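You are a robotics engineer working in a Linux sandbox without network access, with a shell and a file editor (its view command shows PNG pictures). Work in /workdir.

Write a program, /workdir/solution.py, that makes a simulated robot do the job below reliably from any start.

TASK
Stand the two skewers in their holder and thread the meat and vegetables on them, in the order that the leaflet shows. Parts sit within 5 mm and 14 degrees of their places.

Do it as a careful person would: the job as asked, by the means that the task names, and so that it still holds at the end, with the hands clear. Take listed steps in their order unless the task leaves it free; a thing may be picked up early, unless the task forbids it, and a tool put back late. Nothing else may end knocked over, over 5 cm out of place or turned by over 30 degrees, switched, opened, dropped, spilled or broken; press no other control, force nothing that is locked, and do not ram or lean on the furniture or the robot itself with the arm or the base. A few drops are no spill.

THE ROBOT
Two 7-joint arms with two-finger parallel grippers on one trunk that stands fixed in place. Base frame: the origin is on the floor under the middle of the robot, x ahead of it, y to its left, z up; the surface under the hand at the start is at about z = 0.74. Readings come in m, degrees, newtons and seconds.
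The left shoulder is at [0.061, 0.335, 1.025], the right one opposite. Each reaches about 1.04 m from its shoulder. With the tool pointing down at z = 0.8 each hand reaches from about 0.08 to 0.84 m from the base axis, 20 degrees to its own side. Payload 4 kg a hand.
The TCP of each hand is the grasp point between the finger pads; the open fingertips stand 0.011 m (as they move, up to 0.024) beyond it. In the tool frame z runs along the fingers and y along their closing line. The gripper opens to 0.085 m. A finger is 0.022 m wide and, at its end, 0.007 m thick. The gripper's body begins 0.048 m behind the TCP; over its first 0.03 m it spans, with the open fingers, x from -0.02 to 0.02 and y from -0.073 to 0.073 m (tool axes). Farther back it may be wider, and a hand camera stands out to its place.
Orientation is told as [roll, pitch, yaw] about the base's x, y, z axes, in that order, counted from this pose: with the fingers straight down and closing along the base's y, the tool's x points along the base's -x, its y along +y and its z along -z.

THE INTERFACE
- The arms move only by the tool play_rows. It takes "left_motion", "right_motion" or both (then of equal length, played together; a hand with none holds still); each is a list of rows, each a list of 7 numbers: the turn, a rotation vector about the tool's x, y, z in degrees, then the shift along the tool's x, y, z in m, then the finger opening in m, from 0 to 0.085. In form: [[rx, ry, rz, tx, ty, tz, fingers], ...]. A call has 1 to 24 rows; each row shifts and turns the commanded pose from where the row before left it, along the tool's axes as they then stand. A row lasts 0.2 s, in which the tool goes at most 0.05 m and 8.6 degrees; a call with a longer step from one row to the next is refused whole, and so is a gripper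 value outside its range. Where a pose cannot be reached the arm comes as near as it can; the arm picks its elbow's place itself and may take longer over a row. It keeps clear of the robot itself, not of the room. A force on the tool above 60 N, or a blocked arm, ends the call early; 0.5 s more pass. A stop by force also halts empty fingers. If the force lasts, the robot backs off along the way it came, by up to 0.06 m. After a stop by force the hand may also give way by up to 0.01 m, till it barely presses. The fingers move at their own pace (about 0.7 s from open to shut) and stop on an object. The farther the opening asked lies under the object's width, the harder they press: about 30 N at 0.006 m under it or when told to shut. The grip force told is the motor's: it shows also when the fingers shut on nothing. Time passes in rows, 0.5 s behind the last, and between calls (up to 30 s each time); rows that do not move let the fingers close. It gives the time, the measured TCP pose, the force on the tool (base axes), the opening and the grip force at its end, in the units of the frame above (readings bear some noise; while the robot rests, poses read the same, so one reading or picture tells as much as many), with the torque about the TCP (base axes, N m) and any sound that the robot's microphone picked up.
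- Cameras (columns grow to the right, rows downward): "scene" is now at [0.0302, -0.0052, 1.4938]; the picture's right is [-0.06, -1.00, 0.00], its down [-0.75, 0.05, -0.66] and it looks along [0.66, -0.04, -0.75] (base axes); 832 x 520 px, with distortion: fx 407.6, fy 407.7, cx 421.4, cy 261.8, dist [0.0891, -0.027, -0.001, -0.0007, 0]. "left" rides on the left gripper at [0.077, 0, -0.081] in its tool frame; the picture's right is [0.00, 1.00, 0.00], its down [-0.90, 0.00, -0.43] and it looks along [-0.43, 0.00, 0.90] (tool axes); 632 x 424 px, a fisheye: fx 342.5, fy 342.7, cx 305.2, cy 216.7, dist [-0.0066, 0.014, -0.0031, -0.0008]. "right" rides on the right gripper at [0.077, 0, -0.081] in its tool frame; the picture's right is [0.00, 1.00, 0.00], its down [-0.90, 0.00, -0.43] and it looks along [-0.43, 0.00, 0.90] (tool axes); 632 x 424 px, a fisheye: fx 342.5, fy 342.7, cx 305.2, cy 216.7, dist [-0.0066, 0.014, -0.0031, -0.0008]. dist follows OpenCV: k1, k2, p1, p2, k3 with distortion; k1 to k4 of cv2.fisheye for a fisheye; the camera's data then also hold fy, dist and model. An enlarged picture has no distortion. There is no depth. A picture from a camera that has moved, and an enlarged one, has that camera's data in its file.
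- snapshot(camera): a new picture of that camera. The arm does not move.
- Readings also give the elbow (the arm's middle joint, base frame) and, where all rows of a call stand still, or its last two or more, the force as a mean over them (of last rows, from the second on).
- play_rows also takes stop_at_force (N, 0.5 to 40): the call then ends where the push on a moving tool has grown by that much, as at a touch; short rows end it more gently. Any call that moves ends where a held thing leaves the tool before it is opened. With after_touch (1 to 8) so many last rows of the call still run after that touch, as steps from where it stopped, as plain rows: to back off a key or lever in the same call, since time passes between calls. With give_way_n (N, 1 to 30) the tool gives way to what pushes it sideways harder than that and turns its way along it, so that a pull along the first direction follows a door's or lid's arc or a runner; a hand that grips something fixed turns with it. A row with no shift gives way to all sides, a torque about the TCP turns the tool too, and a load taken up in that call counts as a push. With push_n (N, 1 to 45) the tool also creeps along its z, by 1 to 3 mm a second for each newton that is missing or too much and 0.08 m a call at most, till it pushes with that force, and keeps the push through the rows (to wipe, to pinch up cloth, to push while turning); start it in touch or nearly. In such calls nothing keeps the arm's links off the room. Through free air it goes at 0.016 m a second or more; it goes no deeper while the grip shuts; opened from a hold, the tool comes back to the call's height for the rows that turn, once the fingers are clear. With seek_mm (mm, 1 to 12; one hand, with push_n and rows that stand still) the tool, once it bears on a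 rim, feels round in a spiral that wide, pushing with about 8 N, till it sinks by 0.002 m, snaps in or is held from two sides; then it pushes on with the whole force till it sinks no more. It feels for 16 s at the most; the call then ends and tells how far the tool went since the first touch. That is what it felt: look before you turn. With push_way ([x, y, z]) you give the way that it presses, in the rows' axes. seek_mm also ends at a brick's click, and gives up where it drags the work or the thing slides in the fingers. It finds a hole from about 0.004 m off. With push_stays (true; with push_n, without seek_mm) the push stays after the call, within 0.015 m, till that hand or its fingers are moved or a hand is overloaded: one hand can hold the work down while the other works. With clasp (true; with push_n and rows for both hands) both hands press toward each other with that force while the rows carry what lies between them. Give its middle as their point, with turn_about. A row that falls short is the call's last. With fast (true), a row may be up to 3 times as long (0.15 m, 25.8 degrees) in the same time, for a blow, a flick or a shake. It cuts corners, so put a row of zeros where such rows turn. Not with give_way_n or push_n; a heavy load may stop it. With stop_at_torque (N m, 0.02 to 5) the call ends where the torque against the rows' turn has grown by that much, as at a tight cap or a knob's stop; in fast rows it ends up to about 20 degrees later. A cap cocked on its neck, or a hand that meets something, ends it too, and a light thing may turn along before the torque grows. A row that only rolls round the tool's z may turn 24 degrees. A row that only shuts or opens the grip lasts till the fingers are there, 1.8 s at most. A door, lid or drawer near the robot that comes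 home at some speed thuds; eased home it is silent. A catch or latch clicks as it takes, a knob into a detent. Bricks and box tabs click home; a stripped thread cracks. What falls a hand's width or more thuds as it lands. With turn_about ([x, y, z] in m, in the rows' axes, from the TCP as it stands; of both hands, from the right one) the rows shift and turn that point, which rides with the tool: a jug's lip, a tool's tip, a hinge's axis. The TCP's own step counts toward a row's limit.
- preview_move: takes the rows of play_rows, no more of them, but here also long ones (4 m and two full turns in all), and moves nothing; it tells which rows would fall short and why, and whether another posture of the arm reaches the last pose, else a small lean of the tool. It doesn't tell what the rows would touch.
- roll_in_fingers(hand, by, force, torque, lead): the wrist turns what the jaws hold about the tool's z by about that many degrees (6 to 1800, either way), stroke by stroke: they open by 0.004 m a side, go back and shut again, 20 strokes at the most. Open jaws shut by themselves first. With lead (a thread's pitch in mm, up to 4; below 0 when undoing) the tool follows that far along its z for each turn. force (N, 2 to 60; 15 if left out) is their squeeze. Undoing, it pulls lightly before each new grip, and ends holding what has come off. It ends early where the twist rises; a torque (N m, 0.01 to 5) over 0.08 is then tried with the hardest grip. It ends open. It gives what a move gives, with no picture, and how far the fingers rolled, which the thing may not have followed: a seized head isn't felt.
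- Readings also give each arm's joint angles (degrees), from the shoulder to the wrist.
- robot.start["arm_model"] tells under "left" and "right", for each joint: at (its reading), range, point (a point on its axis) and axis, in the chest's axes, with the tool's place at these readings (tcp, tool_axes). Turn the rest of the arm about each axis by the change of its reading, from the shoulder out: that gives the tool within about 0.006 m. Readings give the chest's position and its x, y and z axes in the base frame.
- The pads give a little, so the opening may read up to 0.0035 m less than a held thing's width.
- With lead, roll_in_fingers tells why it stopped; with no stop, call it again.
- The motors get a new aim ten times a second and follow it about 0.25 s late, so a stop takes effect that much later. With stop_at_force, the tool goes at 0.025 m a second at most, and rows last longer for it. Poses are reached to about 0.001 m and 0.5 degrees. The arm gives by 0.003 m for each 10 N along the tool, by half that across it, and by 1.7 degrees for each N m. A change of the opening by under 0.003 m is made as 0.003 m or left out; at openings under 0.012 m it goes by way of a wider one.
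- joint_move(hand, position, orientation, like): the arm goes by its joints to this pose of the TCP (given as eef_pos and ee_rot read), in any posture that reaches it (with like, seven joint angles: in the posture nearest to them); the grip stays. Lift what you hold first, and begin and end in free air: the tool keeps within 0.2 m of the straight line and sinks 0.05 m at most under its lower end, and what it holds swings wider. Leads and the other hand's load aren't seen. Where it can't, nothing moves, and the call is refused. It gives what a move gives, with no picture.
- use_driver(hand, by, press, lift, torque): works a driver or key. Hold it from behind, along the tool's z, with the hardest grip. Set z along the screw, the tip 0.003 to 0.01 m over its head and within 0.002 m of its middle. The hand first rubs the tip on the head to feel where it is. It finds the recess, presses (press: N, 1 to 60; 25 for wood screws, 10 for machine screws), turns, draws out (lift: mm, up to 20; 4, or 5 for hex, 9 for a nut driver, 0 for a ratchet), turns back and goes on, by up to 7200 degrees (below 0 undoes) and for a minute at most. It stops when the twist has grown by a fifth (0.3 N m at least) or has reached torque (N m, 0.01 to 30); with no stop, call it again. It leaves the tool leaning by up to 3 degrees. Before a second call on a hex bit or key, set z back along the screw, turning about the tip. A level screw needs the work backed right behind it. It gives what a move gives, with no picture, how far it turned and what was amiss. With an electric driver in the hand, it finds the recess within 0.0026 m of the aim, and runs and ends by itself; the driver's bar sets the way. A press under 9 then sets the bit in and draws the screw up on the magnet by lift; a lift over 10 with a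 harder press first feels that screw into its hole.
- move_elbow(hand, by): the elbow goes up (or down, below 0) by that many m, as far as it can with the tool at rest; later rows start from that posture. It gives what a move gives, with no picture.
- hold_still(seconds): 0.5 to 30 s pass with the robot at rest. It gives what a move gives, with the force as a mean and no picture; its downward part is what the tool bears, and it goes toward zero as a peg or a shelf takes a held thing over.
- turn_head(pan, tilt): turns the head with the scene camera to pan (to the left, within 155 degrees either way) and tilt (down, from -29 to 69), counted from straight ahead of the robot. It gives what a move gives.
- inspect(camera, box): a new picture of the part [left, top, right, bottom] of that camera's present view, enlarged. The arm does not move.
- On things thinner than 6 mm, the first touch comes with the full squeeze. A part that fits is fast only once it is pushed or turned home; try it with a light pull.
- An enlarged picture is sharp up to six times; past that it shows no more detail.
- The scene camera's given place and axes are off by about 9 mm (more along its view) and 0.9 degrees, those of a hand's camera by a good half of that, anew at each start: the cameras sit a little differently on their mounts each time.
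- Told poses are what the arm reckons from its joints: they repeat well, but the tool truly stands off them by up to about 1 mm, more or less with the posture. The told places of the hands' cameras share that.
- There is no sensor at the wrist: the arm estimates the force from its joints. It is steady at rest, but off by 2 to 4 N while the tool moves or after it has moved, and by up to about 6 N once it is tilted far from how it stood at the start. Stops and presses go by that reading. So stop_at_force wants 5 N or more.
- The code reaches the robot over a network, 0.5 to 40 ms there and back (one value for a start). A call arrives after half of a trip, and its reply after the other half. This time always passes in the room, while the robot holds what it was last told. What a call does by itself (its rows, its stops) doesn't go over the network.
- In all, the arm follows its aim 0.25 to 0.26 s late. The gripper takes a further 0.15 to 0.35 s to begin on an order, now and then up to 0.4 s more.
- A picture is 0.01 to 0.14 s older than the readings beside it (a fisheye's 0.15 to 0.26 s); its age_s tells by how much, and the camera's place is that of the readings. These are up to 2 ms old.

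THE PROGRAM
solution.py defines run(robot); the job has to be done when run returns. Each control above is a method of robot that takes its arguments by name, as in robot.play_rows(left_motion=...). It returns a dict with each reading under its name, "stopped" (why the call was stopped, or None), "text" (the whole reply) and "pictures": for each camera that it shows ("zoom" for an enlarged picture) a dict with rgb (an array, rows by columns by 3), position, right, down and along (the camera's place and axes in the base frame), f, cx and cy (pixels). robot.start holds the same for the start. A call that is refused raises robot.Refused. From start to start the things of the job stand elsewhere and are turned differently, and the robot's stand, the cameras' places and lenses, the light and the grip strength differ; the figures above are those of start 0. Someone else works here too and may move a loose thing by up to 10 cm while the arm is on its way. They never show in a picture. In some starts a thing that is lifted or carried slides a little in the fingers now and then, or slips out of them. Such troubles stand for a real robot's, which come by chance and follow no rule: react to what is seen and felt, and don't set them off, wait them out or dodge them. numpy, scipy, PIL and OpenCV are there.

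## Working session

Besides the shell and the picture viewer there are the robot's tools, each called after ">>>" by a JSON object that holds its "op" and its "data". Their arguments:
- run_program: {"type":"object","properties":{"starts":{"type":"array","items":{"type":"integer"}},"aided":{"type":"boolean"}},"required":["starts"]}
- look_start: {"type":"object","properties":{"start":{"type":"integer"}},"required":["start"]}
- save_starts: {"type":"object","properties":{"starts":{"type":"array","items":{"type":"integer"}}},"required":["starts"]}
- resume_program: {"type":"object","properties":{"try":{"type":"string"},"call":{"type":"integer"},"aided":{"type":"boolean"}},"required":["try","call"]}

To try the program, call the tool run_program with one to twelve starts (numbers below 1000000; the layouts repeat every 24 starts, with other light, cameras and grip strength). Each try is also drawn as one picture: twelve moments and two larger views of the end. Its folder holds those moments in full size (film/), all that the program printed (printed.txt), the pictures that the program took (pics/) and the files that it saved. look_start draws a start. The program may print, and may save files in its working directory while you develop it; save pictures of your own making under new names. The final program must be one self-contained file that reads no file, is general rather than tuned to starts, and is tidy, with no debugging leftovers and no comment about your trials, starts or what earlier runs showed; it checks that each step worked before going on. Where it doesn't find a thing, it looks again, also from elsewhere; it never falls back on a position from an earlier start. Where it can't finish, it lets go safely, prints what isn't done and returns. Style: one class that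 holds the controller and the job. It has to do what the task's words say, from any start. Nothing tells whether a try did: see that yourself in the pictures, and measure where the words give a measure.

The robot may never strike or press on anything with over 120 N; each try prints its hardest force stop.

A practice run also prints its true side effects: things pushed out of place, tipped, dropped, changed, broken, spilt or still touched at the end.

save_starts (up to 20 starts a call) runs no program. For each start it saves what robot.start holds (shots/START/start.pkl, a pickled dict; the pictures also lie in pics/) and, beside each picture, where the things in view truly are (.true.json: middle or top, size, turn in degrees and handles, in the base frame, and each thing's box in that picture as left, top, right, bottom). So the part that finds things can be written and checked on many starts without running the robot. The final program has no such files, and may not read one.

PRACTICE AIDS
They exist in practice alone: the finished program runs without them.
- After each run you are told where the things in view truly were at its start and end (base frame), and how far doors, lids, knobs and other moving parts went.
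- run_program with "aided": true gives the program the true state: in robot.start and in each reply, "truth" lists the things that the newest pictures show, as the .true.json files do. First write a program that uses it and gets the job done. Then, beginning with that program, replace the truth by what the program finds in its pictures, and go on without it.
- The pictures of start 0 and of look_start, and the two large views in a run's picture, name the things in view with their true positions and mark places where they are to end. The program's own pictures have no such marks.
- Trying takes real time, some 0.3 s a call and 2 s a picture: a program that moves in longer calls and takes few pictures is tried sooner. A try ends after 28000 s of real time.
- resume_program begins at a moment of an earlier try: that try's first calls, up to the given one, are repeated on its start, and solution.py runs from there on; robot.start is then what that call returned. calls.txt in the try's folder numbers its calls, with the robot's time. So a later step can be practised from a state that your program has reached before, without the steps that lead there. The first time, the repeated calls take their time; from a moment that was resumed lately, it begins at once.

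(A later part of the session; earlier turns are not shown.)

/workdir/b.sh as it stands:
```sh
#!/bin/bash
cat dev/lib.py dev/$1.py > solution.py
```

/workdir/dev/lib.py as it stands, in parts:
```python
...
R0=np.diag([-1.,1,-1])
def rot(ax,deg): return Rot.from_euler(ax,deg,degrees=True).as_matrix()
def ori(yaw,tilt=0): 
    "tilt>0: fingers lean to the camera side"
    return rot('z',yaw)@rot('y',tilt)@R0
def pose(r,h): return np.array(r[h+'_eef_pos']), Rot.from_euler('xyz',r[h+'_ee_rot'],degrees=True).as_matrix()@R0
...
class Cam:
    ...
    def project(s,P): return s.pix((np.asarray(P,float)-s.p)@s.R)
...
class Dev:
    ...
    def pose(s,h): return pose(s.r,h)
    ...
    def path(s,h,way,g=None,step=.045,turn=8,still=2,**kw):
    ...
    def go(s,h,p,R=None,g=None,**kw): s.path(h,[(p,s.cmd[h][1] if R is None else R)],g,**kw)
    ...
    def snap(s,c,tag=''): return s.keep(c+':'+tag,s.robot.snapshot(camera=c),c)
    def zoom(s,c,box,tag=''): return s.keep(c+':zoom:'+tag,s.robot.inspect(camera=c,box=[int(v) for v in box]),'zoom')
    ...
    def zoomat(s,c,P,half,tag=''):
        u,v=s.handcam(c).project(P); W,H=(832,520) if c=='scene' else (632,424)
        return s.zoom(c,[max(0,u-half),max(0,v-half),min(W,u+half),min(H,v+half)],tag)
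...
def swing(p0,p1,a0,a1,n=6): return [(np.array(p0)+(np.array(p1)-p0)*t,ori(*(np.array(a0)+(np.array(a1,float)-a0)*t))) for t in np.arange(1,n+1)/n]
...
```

View /workdir/v/a.png

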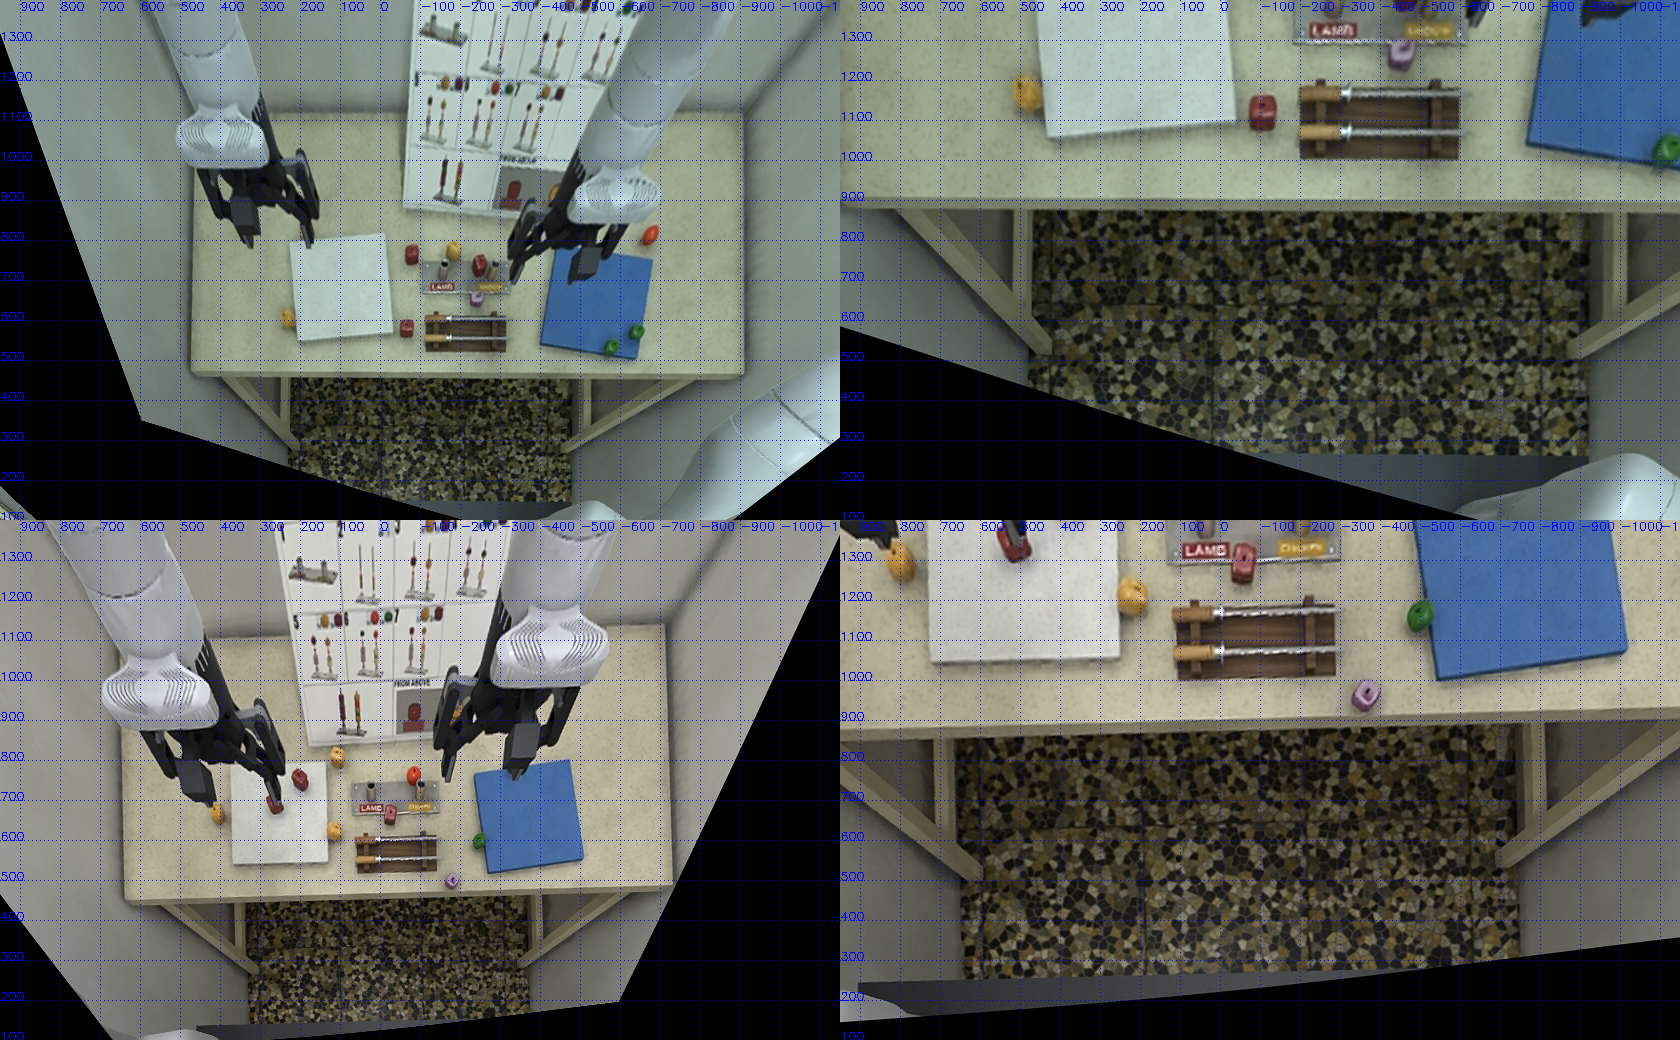

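View /workdir/v/b.png

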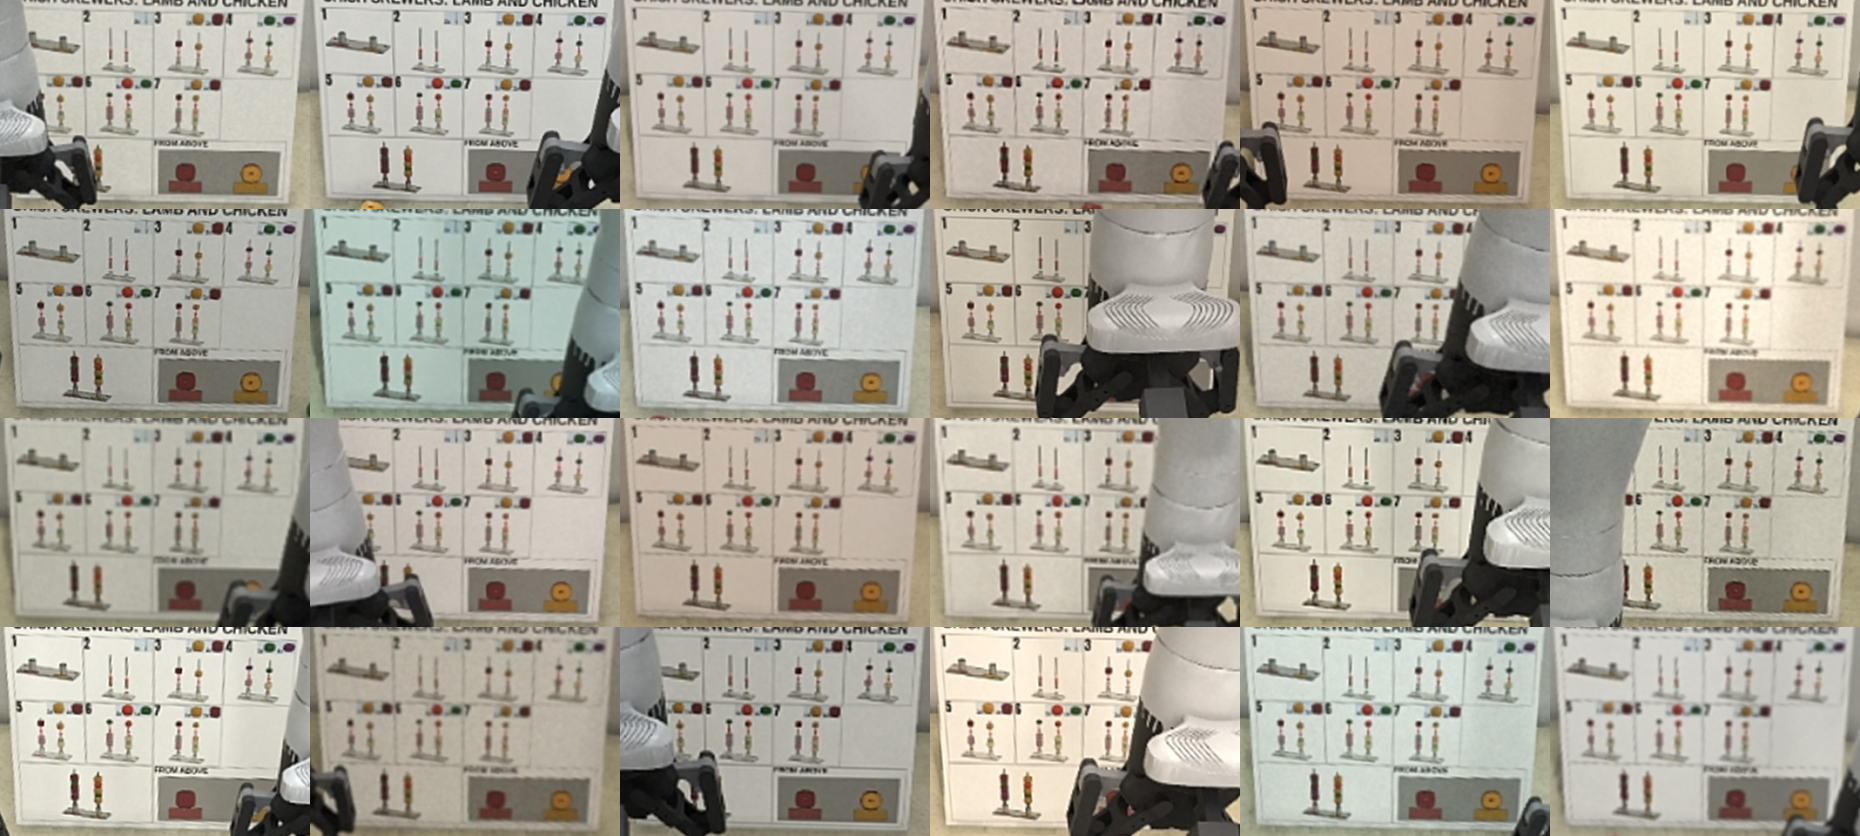

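```bash
cd /workdir; cat >> dev/lib.py <<'E'
SH={'left':np.array([.061,.335,1.025]),'right':np.array([.061,-.335,1.025])}
def angles(h,R):
    y,r,t=Rot.from_matrix(R@R0.T).as_euler('ZXY',degrees=True)
    return np.array([(y+40)%360-40 if h=='left' else (y-40)%360+40,t])
def travel(d,h,p,yaw,tilt,**kw):
    p0,R=d.pose(h); d.path(h,swing(p0,p,angles(h,R),(yaw,tilt),max(1,int(abs(angles(h,R)[0]-yaw)/30))),**kw)
    print('    q',np.round(d.r[h+'_joint angles']).astype(int),'elbow',d.r[h+'_elbow'])
E
cat > dev/e6.py <<'E'
def main(d,robot):
    T=robot.start['truth']; y0=[t for t in T if 'beech' in t['name']][0]['centre'][1]+.003
    def park(h):
        s=1 if h=='left' else -1
        travel(d,h,[.42,s*max(.36,s*y0+.42),1.0],180,10)
    d.r=robot.turn_head(pan=float(np.degrees(np.arctan2(y0,.65))),tilt=48.)
    p=d.pose('right')[0]; d.go('right',[p[0]-.05,min(p[1],y0-.33),p[2]])
    for h,s in (('left',1),('right',-1)):
        for x,y,z,yaw,t in ((.56,.12,.90,0,-10),(.56,.10,.89,60,0),(.58,.08,.88,120,25),(.56,.06,.90,180,10),(.62,.02,.86,180,55),(.62,.12,.88,220,35)):
            travel(d,h,[x,y0+s*y,z],yaw if s>0 else 360-yaw,t); d.snap(h,'cal')
        park(h)
    c=d.snap('scene','all'); T=d.log[-1]['truth']
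    for k in range(4):
        uv=c.project([[x,y0+.52-.26*k-e,.76] for x in (.48,.86) for e in (0,.26)])
        d.zoom('scene',np.r_[np.maximum(uv.min(0)-5,0),uv.max(0)+5],'survey')
    P=[t for t in T if any(k in t['name'] for k in ('cube','chunk','tomato'))]
    for h in ('left','right'):
        Q=sorted([t for t in P if (t['centre'][1]>y0)==(h=='left')],key=lambda t:t['centre'][1])
        for t in Q:
            c=np.array(t['centre']); az=np.degrees(np.arctan2(*(c-SH[h])[1::-1])); A=rot('z',az)
            views=[(40,[-.05,.06,.18]),(40,[-.05,-.06,.18])]
            if 60<t['tilt']<150: views+=[(65,[-.11,-.08,.15]),(65,[-.11,.08,.15])]
            for tilt,off in views:
                R=ori(180+az,tilt)
                try: travel(d,h,c+A@off-R@[.0775,0,-.081],180+az,tilt)
                except SystemExit: print('FAILED'); continue
                d.zoomat(h,c,75,t['name']); d.log[-1]['thing']=t
        park(h)
E
./b.sh e6
```

```text
(no output)
```

>>> {"op": "run_program", "data": {"starts": [1,2,4,7,17,19,20,21], "aided": true}}

```text
start 1: the program ran to its end; ended at 85 s after 73 calls; force stops 0; side effects: none; picture: runs/010_start1/film.png
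truly, at the start (base frame, m): beech-handled skewer middle [0.556, -0.053, 0.759], turned 180.0 degrees; beech-handled skewer middle [0.604, -0.053, 0.759], turned -180.0 degrees; lamb cube middle [0.666, -0.036, 0.757], turned -9.0 degrees; onion chunk middle [0.504, -0.185, 0.749], turned 142.0 degrees; lamb cube middle [0.75, 0.182, 0.766], turned 56.0 degrees; pepper chunk middle [0.598, -0.254, 0.755], turned -84.0 degrees; lamb cube middle [0.694, 0.245, 0.766], turned 115.0 degrees; chicken cube middle [0.685, 0.392, 0.754], turned -2.0 degrees; pepper chunk middle [0.775, -0.341, 0.762], turned -165.0 degrees; chicken cube middle [0.815, 0.091, 0.754], turned 75.0 degrees; small tomato middle [0.757, -0.095, 0.76], turned -167.0 degrees; chicken cube middle [0.628, 0.103, 0.758], turned 91.0 degrees; white prep board middle [0.685, 0.24, 0.746], turned -90.0 degrees
truly, at the end (base frame, m): beech-handled skewer middle [0.556, -0.053, 0.759], turned 180.0 degrees; beech-handled skewer middle [0.604, -0.053, 0.759], turned -180.0 degrees; lamb cube middle [0.666, -0.036, 0.757], turned -9.0 degrees; onion chunk middle [0.504, -0.185, 0.749], turned 142.0 degrees; lamb cube middle [0.75, 0.182, 0.766], turned 56.0 degrees; pepper chunk middle [0.598, -0.254, 0.755], turned -84.0 degrees; lamb cube middle [0.694, 0.245, 0.766], turned 115.0 degrees; chicken cube middle [0.685, 0.392, 0.754], turned -2.0 degrees; pepper chunk middle [0.775, -0.341, 0.762], turned -165.0 degrees; chicken cube middle [0.815, 0.091, 0.754], turned 75.0 degrees; small tomato middle [0.757, -0.095, 0.76], turned -167.0 degrees; chicken cube middle [0.628, 0.103, 0.758], turned 91.0 degrees; blue prep board middle [0.661, -0.38, 0.746], turned -83.0 degrees; white prep board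 middle [0.685, 0.24, 0.746], turned -90.0 degrees

start 2: the program ran to its end; ended at 64 s after 57 calls; force stops 0; side effects: none; picture: runs/010_start2/film.png
truly, at the start (base frame, m): beech-handled skewer middle [0.556, -0.153, 0.759], turned 180.0 degrees; beech-handled skewer middle [0.604, -0.153, 0.759], turned -180.0 degrees; lamb cube middle [0.519, 0.167, 0.754], turned 25.0 degrees; onion chunk middle [0.619, -0.534, 0.761], turned -165.0 degrees; lamb cube middle [0.682, -0.026, 0.757], turned -92.0 degrees; pepper chunk middle [0.603, -0.396, 0.762], turned -64.0 degrees; lamb cube middle [0.503, -0.005, 0.754], turned 173.0 degrees; chicken cube middle [0.691, -0.113, 0.76], turned 157.0 degrees; pepper chunk middle [0.554, -0.562, 0.755], turned -133.0 degrees; chicken cube middle [0.835, 0.114, 0.754], turned 163.0 degrees; small tomato middle [0.659, -0.253, 0.754], turned -167.0 degrees; chicken cube middle [0.61, 0.071, 0.765], turned 107.0 degrees; blue prep board middle [0.637, -0.434, 0.746], turned -93.0 degrees; white prep board middle [0.691, 0.138, 0.746], turned -90.0 degrees
truly, at the end (base frame, m): beech-handled skewer middle [0.556, -0.153, 0.759], turned 180.0 degrees; beech-handled skewer middle [0.604, -0.153, 0.759], turned -180.0 degrees; lamb cube middle [0.519, 0.167, 0.754], turned 25.0 degrees; onion chunk middle [0.619, -0.534, 0.761], turned -165.0 degrees; lamb cube middle [0.682, -0.026, 0.757], turned -92.0 degrees; pepper chunk middle [0.603, -0.396, 0.762], turned -64.0 degrees; lamb cube middle [0.503, -0.005, 0.754], turned 173.0 degrees; chicken cube middle [0.691, -0.113, 0.76], turned 157.0 degrees; pepper chunk middle [0.554, -0.562, 0.755], turned -133.0 degrees; chicken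 cube middle [0.835, 0.114, 0.754], turned 163.0 degrees; small tomato middle [0.659, -0.253, 0.754], turned -167.0 degrees; chicken cube middle [0.61, 0.071, 0.765], turned 107.0 degrees; white prep board middle [0.691, 0.138, 0.746], turned -90.0 degrees; blue prep board middle [0.637, -0.434, 0.746], turned -93.0 degrees

start 4: the program ran to its end; ended at 87 s after 79 calls; force stops 0; side effects: none; picture: runs/010_start4/film.png
truly, at the start (base frame, m): beech-handled skewer middle [0.556, -0.103, 0.759], turned 180.0 degrees; beech-handled skewer middle [0.604, -0.103, 0.759], turned -180.0 degrees; lamb cube middle [0.669, -0.13, 0.757], turned -49.0 degrees; onion chunk middle [0.636, -0.51, 0.754], turned 106.0 degrees; lamb cube middle [0.628, 0.256, 0.766], turned 10.0 degrees; pepper chunk middle [0.744, -0.137, 0.756], turned -159.0 degrees; lamb cube middle [0.807, -0.132, 0.754], turned 76.0 degrees; chicken cube middle [0.667, 0.337, 0.765], turned 1.0 degrees; pepper chunk middle [0.701, -0.333, 0.762], turned 52.0 degrees; chicken cube middle [0.746, 0.083, 0.755], turned 11.0 degrees; small tomato middle [0.733, -0.407, 0.766], turned -123.0 degrees; chicken cube middle [0.7, 0.213, 0.765], turned 47.0 degrees; blue prep board middle [0.667, -0.378, 0.746], turned -104.0 degrees; white prep board middle [0.66, 0.219, 0.746], turned -81.0 degrees
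truly, at the end (base frame, m): beech-handled skewer middle [0.556, -0.103, 0.759], turned 180.0 degrees; beech-handled skewer middle [0.604, -0.103, 0.759], turned -180.0 degrees; lamb cube middle [0.669, -0.13, 0.757], turned -49.0 degrees; onion chunk middle [0.636, -0.51, 0.754], turned 106.0 degrees; lamb cube middle [0.628, 0.256, 0.766], turned 10.0 degrees; pepper chunk middle [0.744, -0.137, 0.756], turned -159.0 degrees; lamb cube middle [0.807, -0.132, 0.754], turned 76.0 degrees; chicken cube middle [0.667, 0.337, 0.765], turned 1.0 degrees; pepper chunk middle [0.701, -0.333, 0.762], turned 52.0 degrees; chicken cube middle [0.746, 0.083, 0.755], turned 11.0 degrees; small tomato middle [0.733, -0.407, 0.766], turned -123.0 degrees; chicken cube middle [0.7, 0.213, 0.765], turned 47.0 degrees; white prep board middle [0.66, 0.219, 0.746], turned -81.0 degrees; blue prep board middle [0.667, -0.378, 0.746], turned -104.0 degrees

start 7: the program ran to its end; ended at 87 s after 79 calls; force stops 0; side effects: none; picture: runs/010_start7/film.png
truly, at the start (base frame, m): beech-handled skewer middle [0.556, -0.203, 0.759], turned 180.0 degrees; beech-handled skewer middle [0.604, -0.203, 0.759], turned -180.0 degrees; lamb cube middle [0.734, -0.227, 0.76], turned 24.0 degrees; onion chunk middle [0.661, -0.224, 0.749], turned -92.0 degrees; lamb cube middle [0.766, -0.063, 0.754], turned -80.0 degrees; pepper chunk middle [0.535, -0.547, 0.762], turned 77.0 degrees; lamb cube middle [0.583, -0.052, 0.754], turned 90.0 degrees; chicken cube middle [0.774, -0.166, 0.756], turned -131.0 degrees; pepper chunk middle [0.571, -0.606, 0.762], turned 86.0 degrees; chicken cube middle [0.605, 0.24, 0.757], turned 5.0 degrees; small tomato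 middle [0.814, -0.645, 0.756], turned -42.0 degrees; chicken cube middle [0.824, 0.197, 0.758], turned -8.0 degrees; white prep board middle [0.69, 0.111, 0.746], turned -84.0 degrees; blue prep board middle [0.657, -0.519, 0.746], turned -99.0 degrees
truly, at the end (base frame, m): beech-handled skewer middle [0.556, -0.203, 0.759], turned 180.0 degrees; beech-handled skewer middle [0.604, -0.203, 0.759], turned -180.0 degrees; lamb cube middle [0.734, -0.227, 0.76], turned 24.0 degrees; onion chunk middle [0.661, -0.224, 0.749], turned -92.0 degrees; lamb cube middle [0.766, -0.063, 0.754], turned -80.0 degrees; pepper chunk middle [0.535, -0.547, 0.762], turned 77.0 degrees; lamb cube middle [0.583, -0.052, 0.754], turned 90.0 degrees; chicken cube middle [0.774, -0.166, 0.756], turned -131.0 degrees; pepper chunk middle [0.571, -0.606, 0.762], turned 86.0 degrees; chicken cube middle [0.605, 0.24, 0.757], turned 5.0 degrees; small tomato middle [0.814, -0.645, 0.756], turned -42.0 degrees; chicken cube middle [0.824, 0.197, 0.758], turned -8.0 degrees; blue prep board middle [0.657, -0.519, 0.746], turned -99.0 degrees; white prep board middle [0.69, 0.111, 0.746], turned -84.0 degrees

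start 17: the program ran to its end; ended at 25 s after 18 calls; force stops 0; side effects: none; picture: runs/010_start17/film.png
truly, at the start (base frame, m): beech-handled skewer middle [0.556, -0.203, 0.759], turned 180.0 degrees; beech-handled skewer middle [0.604, -0.203, 0.759], turned -180.0 degrees; lamb cube middle [0.65, 0.229, 0.754], turned -132.0 degrees; onion chunk middle [0.675, -0.544, 0.761], turned -77.0 degrees; lamb cube middle [0.734, 0.237, 0.754], turned -112.0 degrees; pepper chunk middle [0.78, -0.492, 0.762], turned -139.0 degrees; lamb cube middle [0.634, -0.055, 0.757], turned -138.0 degrees; chicken cube middle [0.676, -0.059, 0.755], turned 10.0 degrees; pepper chunk middle [0.772, -0.39, 0.75], turned -163.0 degrees; chicken cube middle [0.744, -0.184, 0.76], turned 24.0 degrees; small tomato middle [0.59, -0.585, 0.766], turned 136.0 degrees; chicken cube middle [0.501, 0.1, 0.753], turned 3.0 degrees; blue prep board middle [0.678, -0.51, 0.746], turned -106.0 degrees; white prep board middle [0.685, 0.09, 0.746], turned -90.0 degrees
truly, at the end (base frame, m): beech-handled skewer middle [0.556, -0.203, 0.759], turned 180.0 degrees; beech-handled skewer middle [0.604, -0.203, 0.759], turned -180.0 degrees; lamb cube middle [0.65, 0.229, 0.754], turned -132.0 degrees; onion chunk middle [0.675, -0.544, 0.761], turned -77.0 degrees; lamb cube middle [0.734, 0.237, 0.754], turned -112.0 degrees; pepper chunk middle [0.78, -0.492, 0.762], turned -139.0 degrees; lamb cube middle [0.634, -0.055, 0.757], turned -138.0 degrees; chicken cube middle [0.676, -0.059, 0.755], turned 10.0 degrees; pepper chunk middle [0.772, -0.39, 0.75], turned -163.0 degrees; chicken cube middle [0.744, -0.184, 0.76], turned 24.0 degrees; small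 tomato middle [0.59, -0.585, 0.766], turned 136.0 degrees; chicken cube middle [0.501, 0.1, 0.753], turned 3.0 degrees; blue prep board middle [0.678, -0.51, 0.746], turned -106.0 degrees; white prep board middle [0.685, 0.09, 0.746], turned -90.0 degrees; skewer leaflet middle [0.991, -0.176, 0.873], turned -82.0 degrees

start 19: the program ran to its end; ended at 83 s after 75 calls; force stops 0; side effects: none; picture: runs/010_start19/film.png
truly, at the start (base frame, m): beech-handled skewer middle [0.556, -0.103, 0.759], turned 180.0 degrees; beech-handled skewer middle [0.604, -0.103, 0.759], turned -180.0 degrees; lamb cube middle [0.796, -0.162, 0.754], turned 152.0 degrees; onion chunk middle [0.783, -0.333, 0.761], turned -39.0 degrees; lamb cube middle [0.554, 0.304, 0.766], turned -119.0 degrees; pepper chunk middle [0.714, -0.19, 0.756], turned 89.0 degrees; lamb cube middle [0.69, -0.031, 0.76], turned 111.0 degrees; chicken cube middle [0.698, 0.101, 0.759], turned 53.0 degrees; pepper chunk middle [0.567, -0.55, 0.762], turned -92.0 degrees; chicken cube middle [0.652, 0.038, 0.754], turned 120.0 degrees; small tomato middle [0.67, -0.242, 0.755], turned 4.0 degrees; chicken cube middle [0.732, -0.1, 0.76], turned -139.0 degrees; white prep board middle [0.644, 0.229, 0.746], turned -82.0 degrees; blue prep board middle [0.673, -0.438, 0.746], turned -91.0 degrees
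truly, at the end (base frame, m): beech-handled skewer middle [0.556, -0.103, 0.759], turned 180.0 degrees; beech-handled skewer middle [0.604, -0.103, 0.759], turned -180.0 degrees; lamb cube middle [0.796, -0.162, 0.754], turned 152.0 degrees; onion chunk middle [0.783, -0.333, 0.761], turned -39.0 degrees; lamb cube middle [0.554, 0.304, 0.766], turned -119.0 degrees; pepper chunk middle [0.714, -0.19, 0.756], turned 89.0 degrees; lamb cube middle [0.69, -0.031, 0.76], turned 111.0 degrees; chicken cube middle [0.698, 0.101, 0.759], turned 53.0 degrees; pepper chunk middle [0.567, -0.55, 0.762], turned -92.0 degrees; chicken cube middle [0.652, 0.038, 0.754], turned 120.0 degrees; small tomato middle [0.67, -0.242, 0.755], turned 4.0 degrees; chicken cube middle [0.732, -0.1, 0.76], turned -139.0 degrees; white prep board middle [0.644, 0.229, 0.746], turned -82.0 degrees; blue prep board middle [0.673, -0.438, 0.746], turned -91.0 degrees

start 20: the program ran to its end; ended at 87 s after 73 calls; force stops 0; side effects: none; picture: runs/010_start20/film.png
truly, at the start (base frame, m): beech-handled skewer middle [0.556, -0.103, 0.759], turned 180.0 degrees; beech-handled skewer middle [0.604, -0.103, 0.759], turned -180.0 degrees; lamb cube middle [0.764, 0.045, 0.754], turned -112.0 degrees; onion chunk middle [0.692, -0.312, 0.761], turned 100.0 degrees; lamb cube middle [0.533, 0.184, 0.754], turned -103.0 degrees; pepper chunk middle [0.563, -0.473, 0.762], turned 52.0 degrees; lamb cube middle [0.509, -0.004, 0.754], turned 104.0 degrees; chicken cube middle [0.655, 0.286, 0.765], turned -130.0 degrees; pepper chunk middle [0.508, -0.374, 0.755], turned -131.0 degrees; chicken cube middle [0.741, -0.099, 0.76], turned -2.0 degrees; small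 tomato middle [0.829, -0.341, 0.754], turned 167.0 degrees; chicken cube middle [0.686, 0.129, 0.765], turned 158.0 degrees; blue prep board middle [0.657, -0.43, 0.746], turned -80.0 degrees; white prep board middle [0.697, 0.209, 0.746], turned -91.0 degrees
truly, at the end (base frame, m): beech-handled skewer middle [0.556, -0.103, 0.759], turned 180.0 degrees; beech-handled skewer middle [0.604, -0.103, 0.759], turned -180.0 degrees; lamb cube middle [0.764, 0.045, 0.754], turned -112.0 degrees; onion chunk middle [0.692, -0.312, 0.761], turned 100.0 degrees; lamb cube middle [0.533, 0.184, 0.754], turned -103.0 degrees; pepper chunk middle [0.563, -0.473, 0.762], turned 52.0 degrees; lamb cube middle [0.509, -0.004, 0.754], turned 104.0 degrees; chicken cube middle [0.655, 0.286, 0.765], turned -130.0 degrees; pepper chunk middle [0.508, -0.374, 0.755], turned -131.0 degrees; chicken cube middle [0.741, -0.099, 0.76], turned -2.0 degrees; small tomato middle [0.829, -0.341, 0.754], turned 167.0 degrees; chicken cube middle [0.686, 0.129, 0.765], turned 158.0 degrees; blue prep board middle [0.657, -0.43, 0.746], turned -80.0 degrees; white prep board middle [0.697, 0.209, 0.746], turned -91.0 degrees

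start 21: the program ran to its end; ended at 84 s after 77 calls; force stops 0; side effects: none; picture: runs/010_start21/film.png
truly, at the start (base frame, m): beech-handled skewer middle [0.556, -0.103, 0.759], turned 180.0 degrees; beech-handled skewer middle [0.604, -0.103, 0.759], turned -180.0 degrees; lamb cube middle [0.687, 0.185, 0.766], turned -154.0 degrees; onion chunk middle [0.506, -0.326, 0.749], turned -35.0 degrees; lamb cube middle [0.626, 0.037, 0.757], turned -120.0 degrees; pepper chunk middle [0.586, -0.277, 0.75], turned 61.0 degrees; lamb cube middle [0.62, 0.155, 0.766], turned -49.0 degrees; chicken cube middle [0.673, 0.082, 0.765], turned 16.0 degrees; pepper chunk middle [0.731, -0.076, 0.756], turned -154.0 degrees; chicken cube middle [0.62, 0.34, 0.754], turned -41.0 degrees; small tomato middle [0.682, -0.338, 0.766], turned 111.0 degrees; chicken cube middle [0.709, -0.01, 0.76], turned 78.0 degrees; white prep board middle [0.661, 0.2, 0.746], turned -80.0 degrees
truly, at the end (base frame, m): beech-handled skewer middle [0.556, -0.103, 0.759], turned 180.0 degrees; beech-handled skewer middle [0.604, -0.103, 0.759], turned -180.0 degrees; lamb cube middle [0.687, 0.185, 0.766], turned -154.0 degrees; onion chunk middle [0.506, -0.326, 0.749], turned -35.0 degrees; lamb cube middle [0.626, 0.037, 0.757], turned -120.0 degrees; pepper chunk middle [0.586, -0.277, 0.75], turned 61.0 degrees; lamb cube middle [0.62, 0.155, 0.766], turned -49.0 degrees; chicken cube middle [0.673, 0.082, 0.765], turned 16.0 degrees; pepper chunk middle [0.731, -0.076, 0.756], turned -154.0 degrees; chicken cube middle [0.62, 0.34, 0.754], turned -41.0 degrees; small tomato middle [0.682, -0.338, 0.766], turned 111.0 degrees; chicken cube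 middle [0.709, -0.01, 0.76], turned 78.0 degrees; white prep board middle [0.661, 0.2, 0.746], turned -80.0 degrees; blue prep board middle [0.692, -0.411, 0.746], turned -86.0 degrees
```

```bash
cd /workdir; for r in runs/010*; do echo $r $(grep -c FAILED $r/out.txt) $(grep -c 'move failed' $r/out.txt); done; grep -h "reach\|stopped" runs/010*/out.txt | cut -c1-330 | head -12; grep -h "  q" runs/010_start17/out.txt | cut -c1-80 | paste - - 
```

```text
runs/010_start1 2 0
runs/010_start17 0 1
runs/010_start19 0 0
runs/010_start2 1 1
runs/010_start20 2 0
runs/010_start21 2 0
runs/010_start4 0 0
runs/010_start7 0 0
76.6 r [ 476.2 -214.2  819.3] err [ 45.7 -67.7   2.2] F [-0.1, 0.6, 1.0] g 0.0852 0.0  ['right hand out of reach, approached as far as the arm can: row 4 (row 4: joint 4 at its end (1 is at the shoulder); short by 0.039 m and 2.0 degrees)']
78.1 r [ 476.1 -224.7  819.1] err [ 7.1 35.5  2. ] F [0.3, 2.2, -0.7] g 0.0852 0.1  ['right hand out of reach, approached as far as the arm can: row 1 (row 1: joint 4 at its end (1 is at the shoulder); short by 0.013 m and 1.0 degrees)']
24.9 r [ 558.7 -304.4  891.2] err [-1.3 -4.4  1.2] F [0.9, 1.5, 0.4] g 0.0852 0.2  ['right hand out of reach, approached as far as the arm can: row 8 (row 8: joint 6, 7 at its end (1 is at the shoulder); short by 0.003 m and 7.0 degrees)']
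63.3 l [474.3 206.3 824.6] err [29.8 75.9  2.5] F [3.0, 0.4, 0.5] g 0.0852 0.0 stopped in row 2 (left hand): the arm was blocked (upper arm on something outside); the commanded pose is now the measured one ['the left upper arm leant on something, up to 19 N', 'stops so far: 1', 'stopped in row 2 (left hand): the arm was blocked 
64.2 l [471.2 206.5 826.4] err [  51.2 -153.5 -173.6] F [2.5, 0.2, -0.2] g 0.0852 0.0 stopped in row 1 (left hand): the arm was blocked; the commanded pose is now the measured one ['the left upper arm leant on something, up to 25 N', 'stops so far: 2', 'stopped in row 1 (left hand): the arm was blocked; the commanded pose is now
76.3 r [ 478.3 -428.6  826.8] err [  22.2 -119.4    3.7] F [-2.8, -2.0, 0.4] g 0.0853 0.0  ['right hand out of reach, approached as far as the arm can: row 3 (row 3: joint 4 at its end (1 is at the shoulder); short by 0.039 m and 2.0 degrees)']
77.0 r [ 477.1 -429.9  826.9] err [31.4 -1.1  3.8] F [-2.9, -1.6, -0.2] g 0.0853 0.1  ['right hand out of reach, approached as far as the arm can: row 1 (row 1: joint 4 at its end (1 is at the shoulder); short by 0.031 m and 6.0 degrees)']
77.1 r [ 496.8 -302.8  821.2] err [ 49.3 -35.6   4.1] F [-0.9, -1.1, -0.6] g 0.0853 0.0  ['right hand out of reach, approached as far as the arm can: row 4 (row 4: joint 4 at its end (1 is at the shoulder); short by 0.017 m and 0.0 degrees)']
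78.3 r [ 495.3 -305.8  821.1] err [45.4 81.3  4. ] F [0.7, -0.4, -0.3] g 0.0853 0.2  ['right hand out of reach, approached as far as the arm can: row 1 (row 1: joint 4 at its end (1 is at the shoulder); short by 0.028 m and 0.0 degrees)']
    q [ 43  47   2  62   6  63 136] elbow [0.2892, 0.1209, 1.3089]	    q [ 44  56  12  45 -10  79  84] elbow [0.3141, 0.088, 1.2581]
    q [ 45  45  15  77 -33  40  46] elbow [0.2771, 0.1239, 1.3202]	    q [ 61  58  42  49 -29  75 -32] elbow [0.2409, 0.0208, 1.2472]
    q [ 87  73  65  74 -24  25 -52] elbow [0.089, -0.0738, 1.14]	    q [ 70  71  67  46 -27  75 -73] elbow [0.208, -0.0419, 1.1541]
    q [ 58   5  69 115  -8  54  15] elbow [0.0889, 0.3019, 1.444]	    q [  41   41   65  101  -48   58 -140] elbow [0.2759, -0.1521, 1.3389]
```

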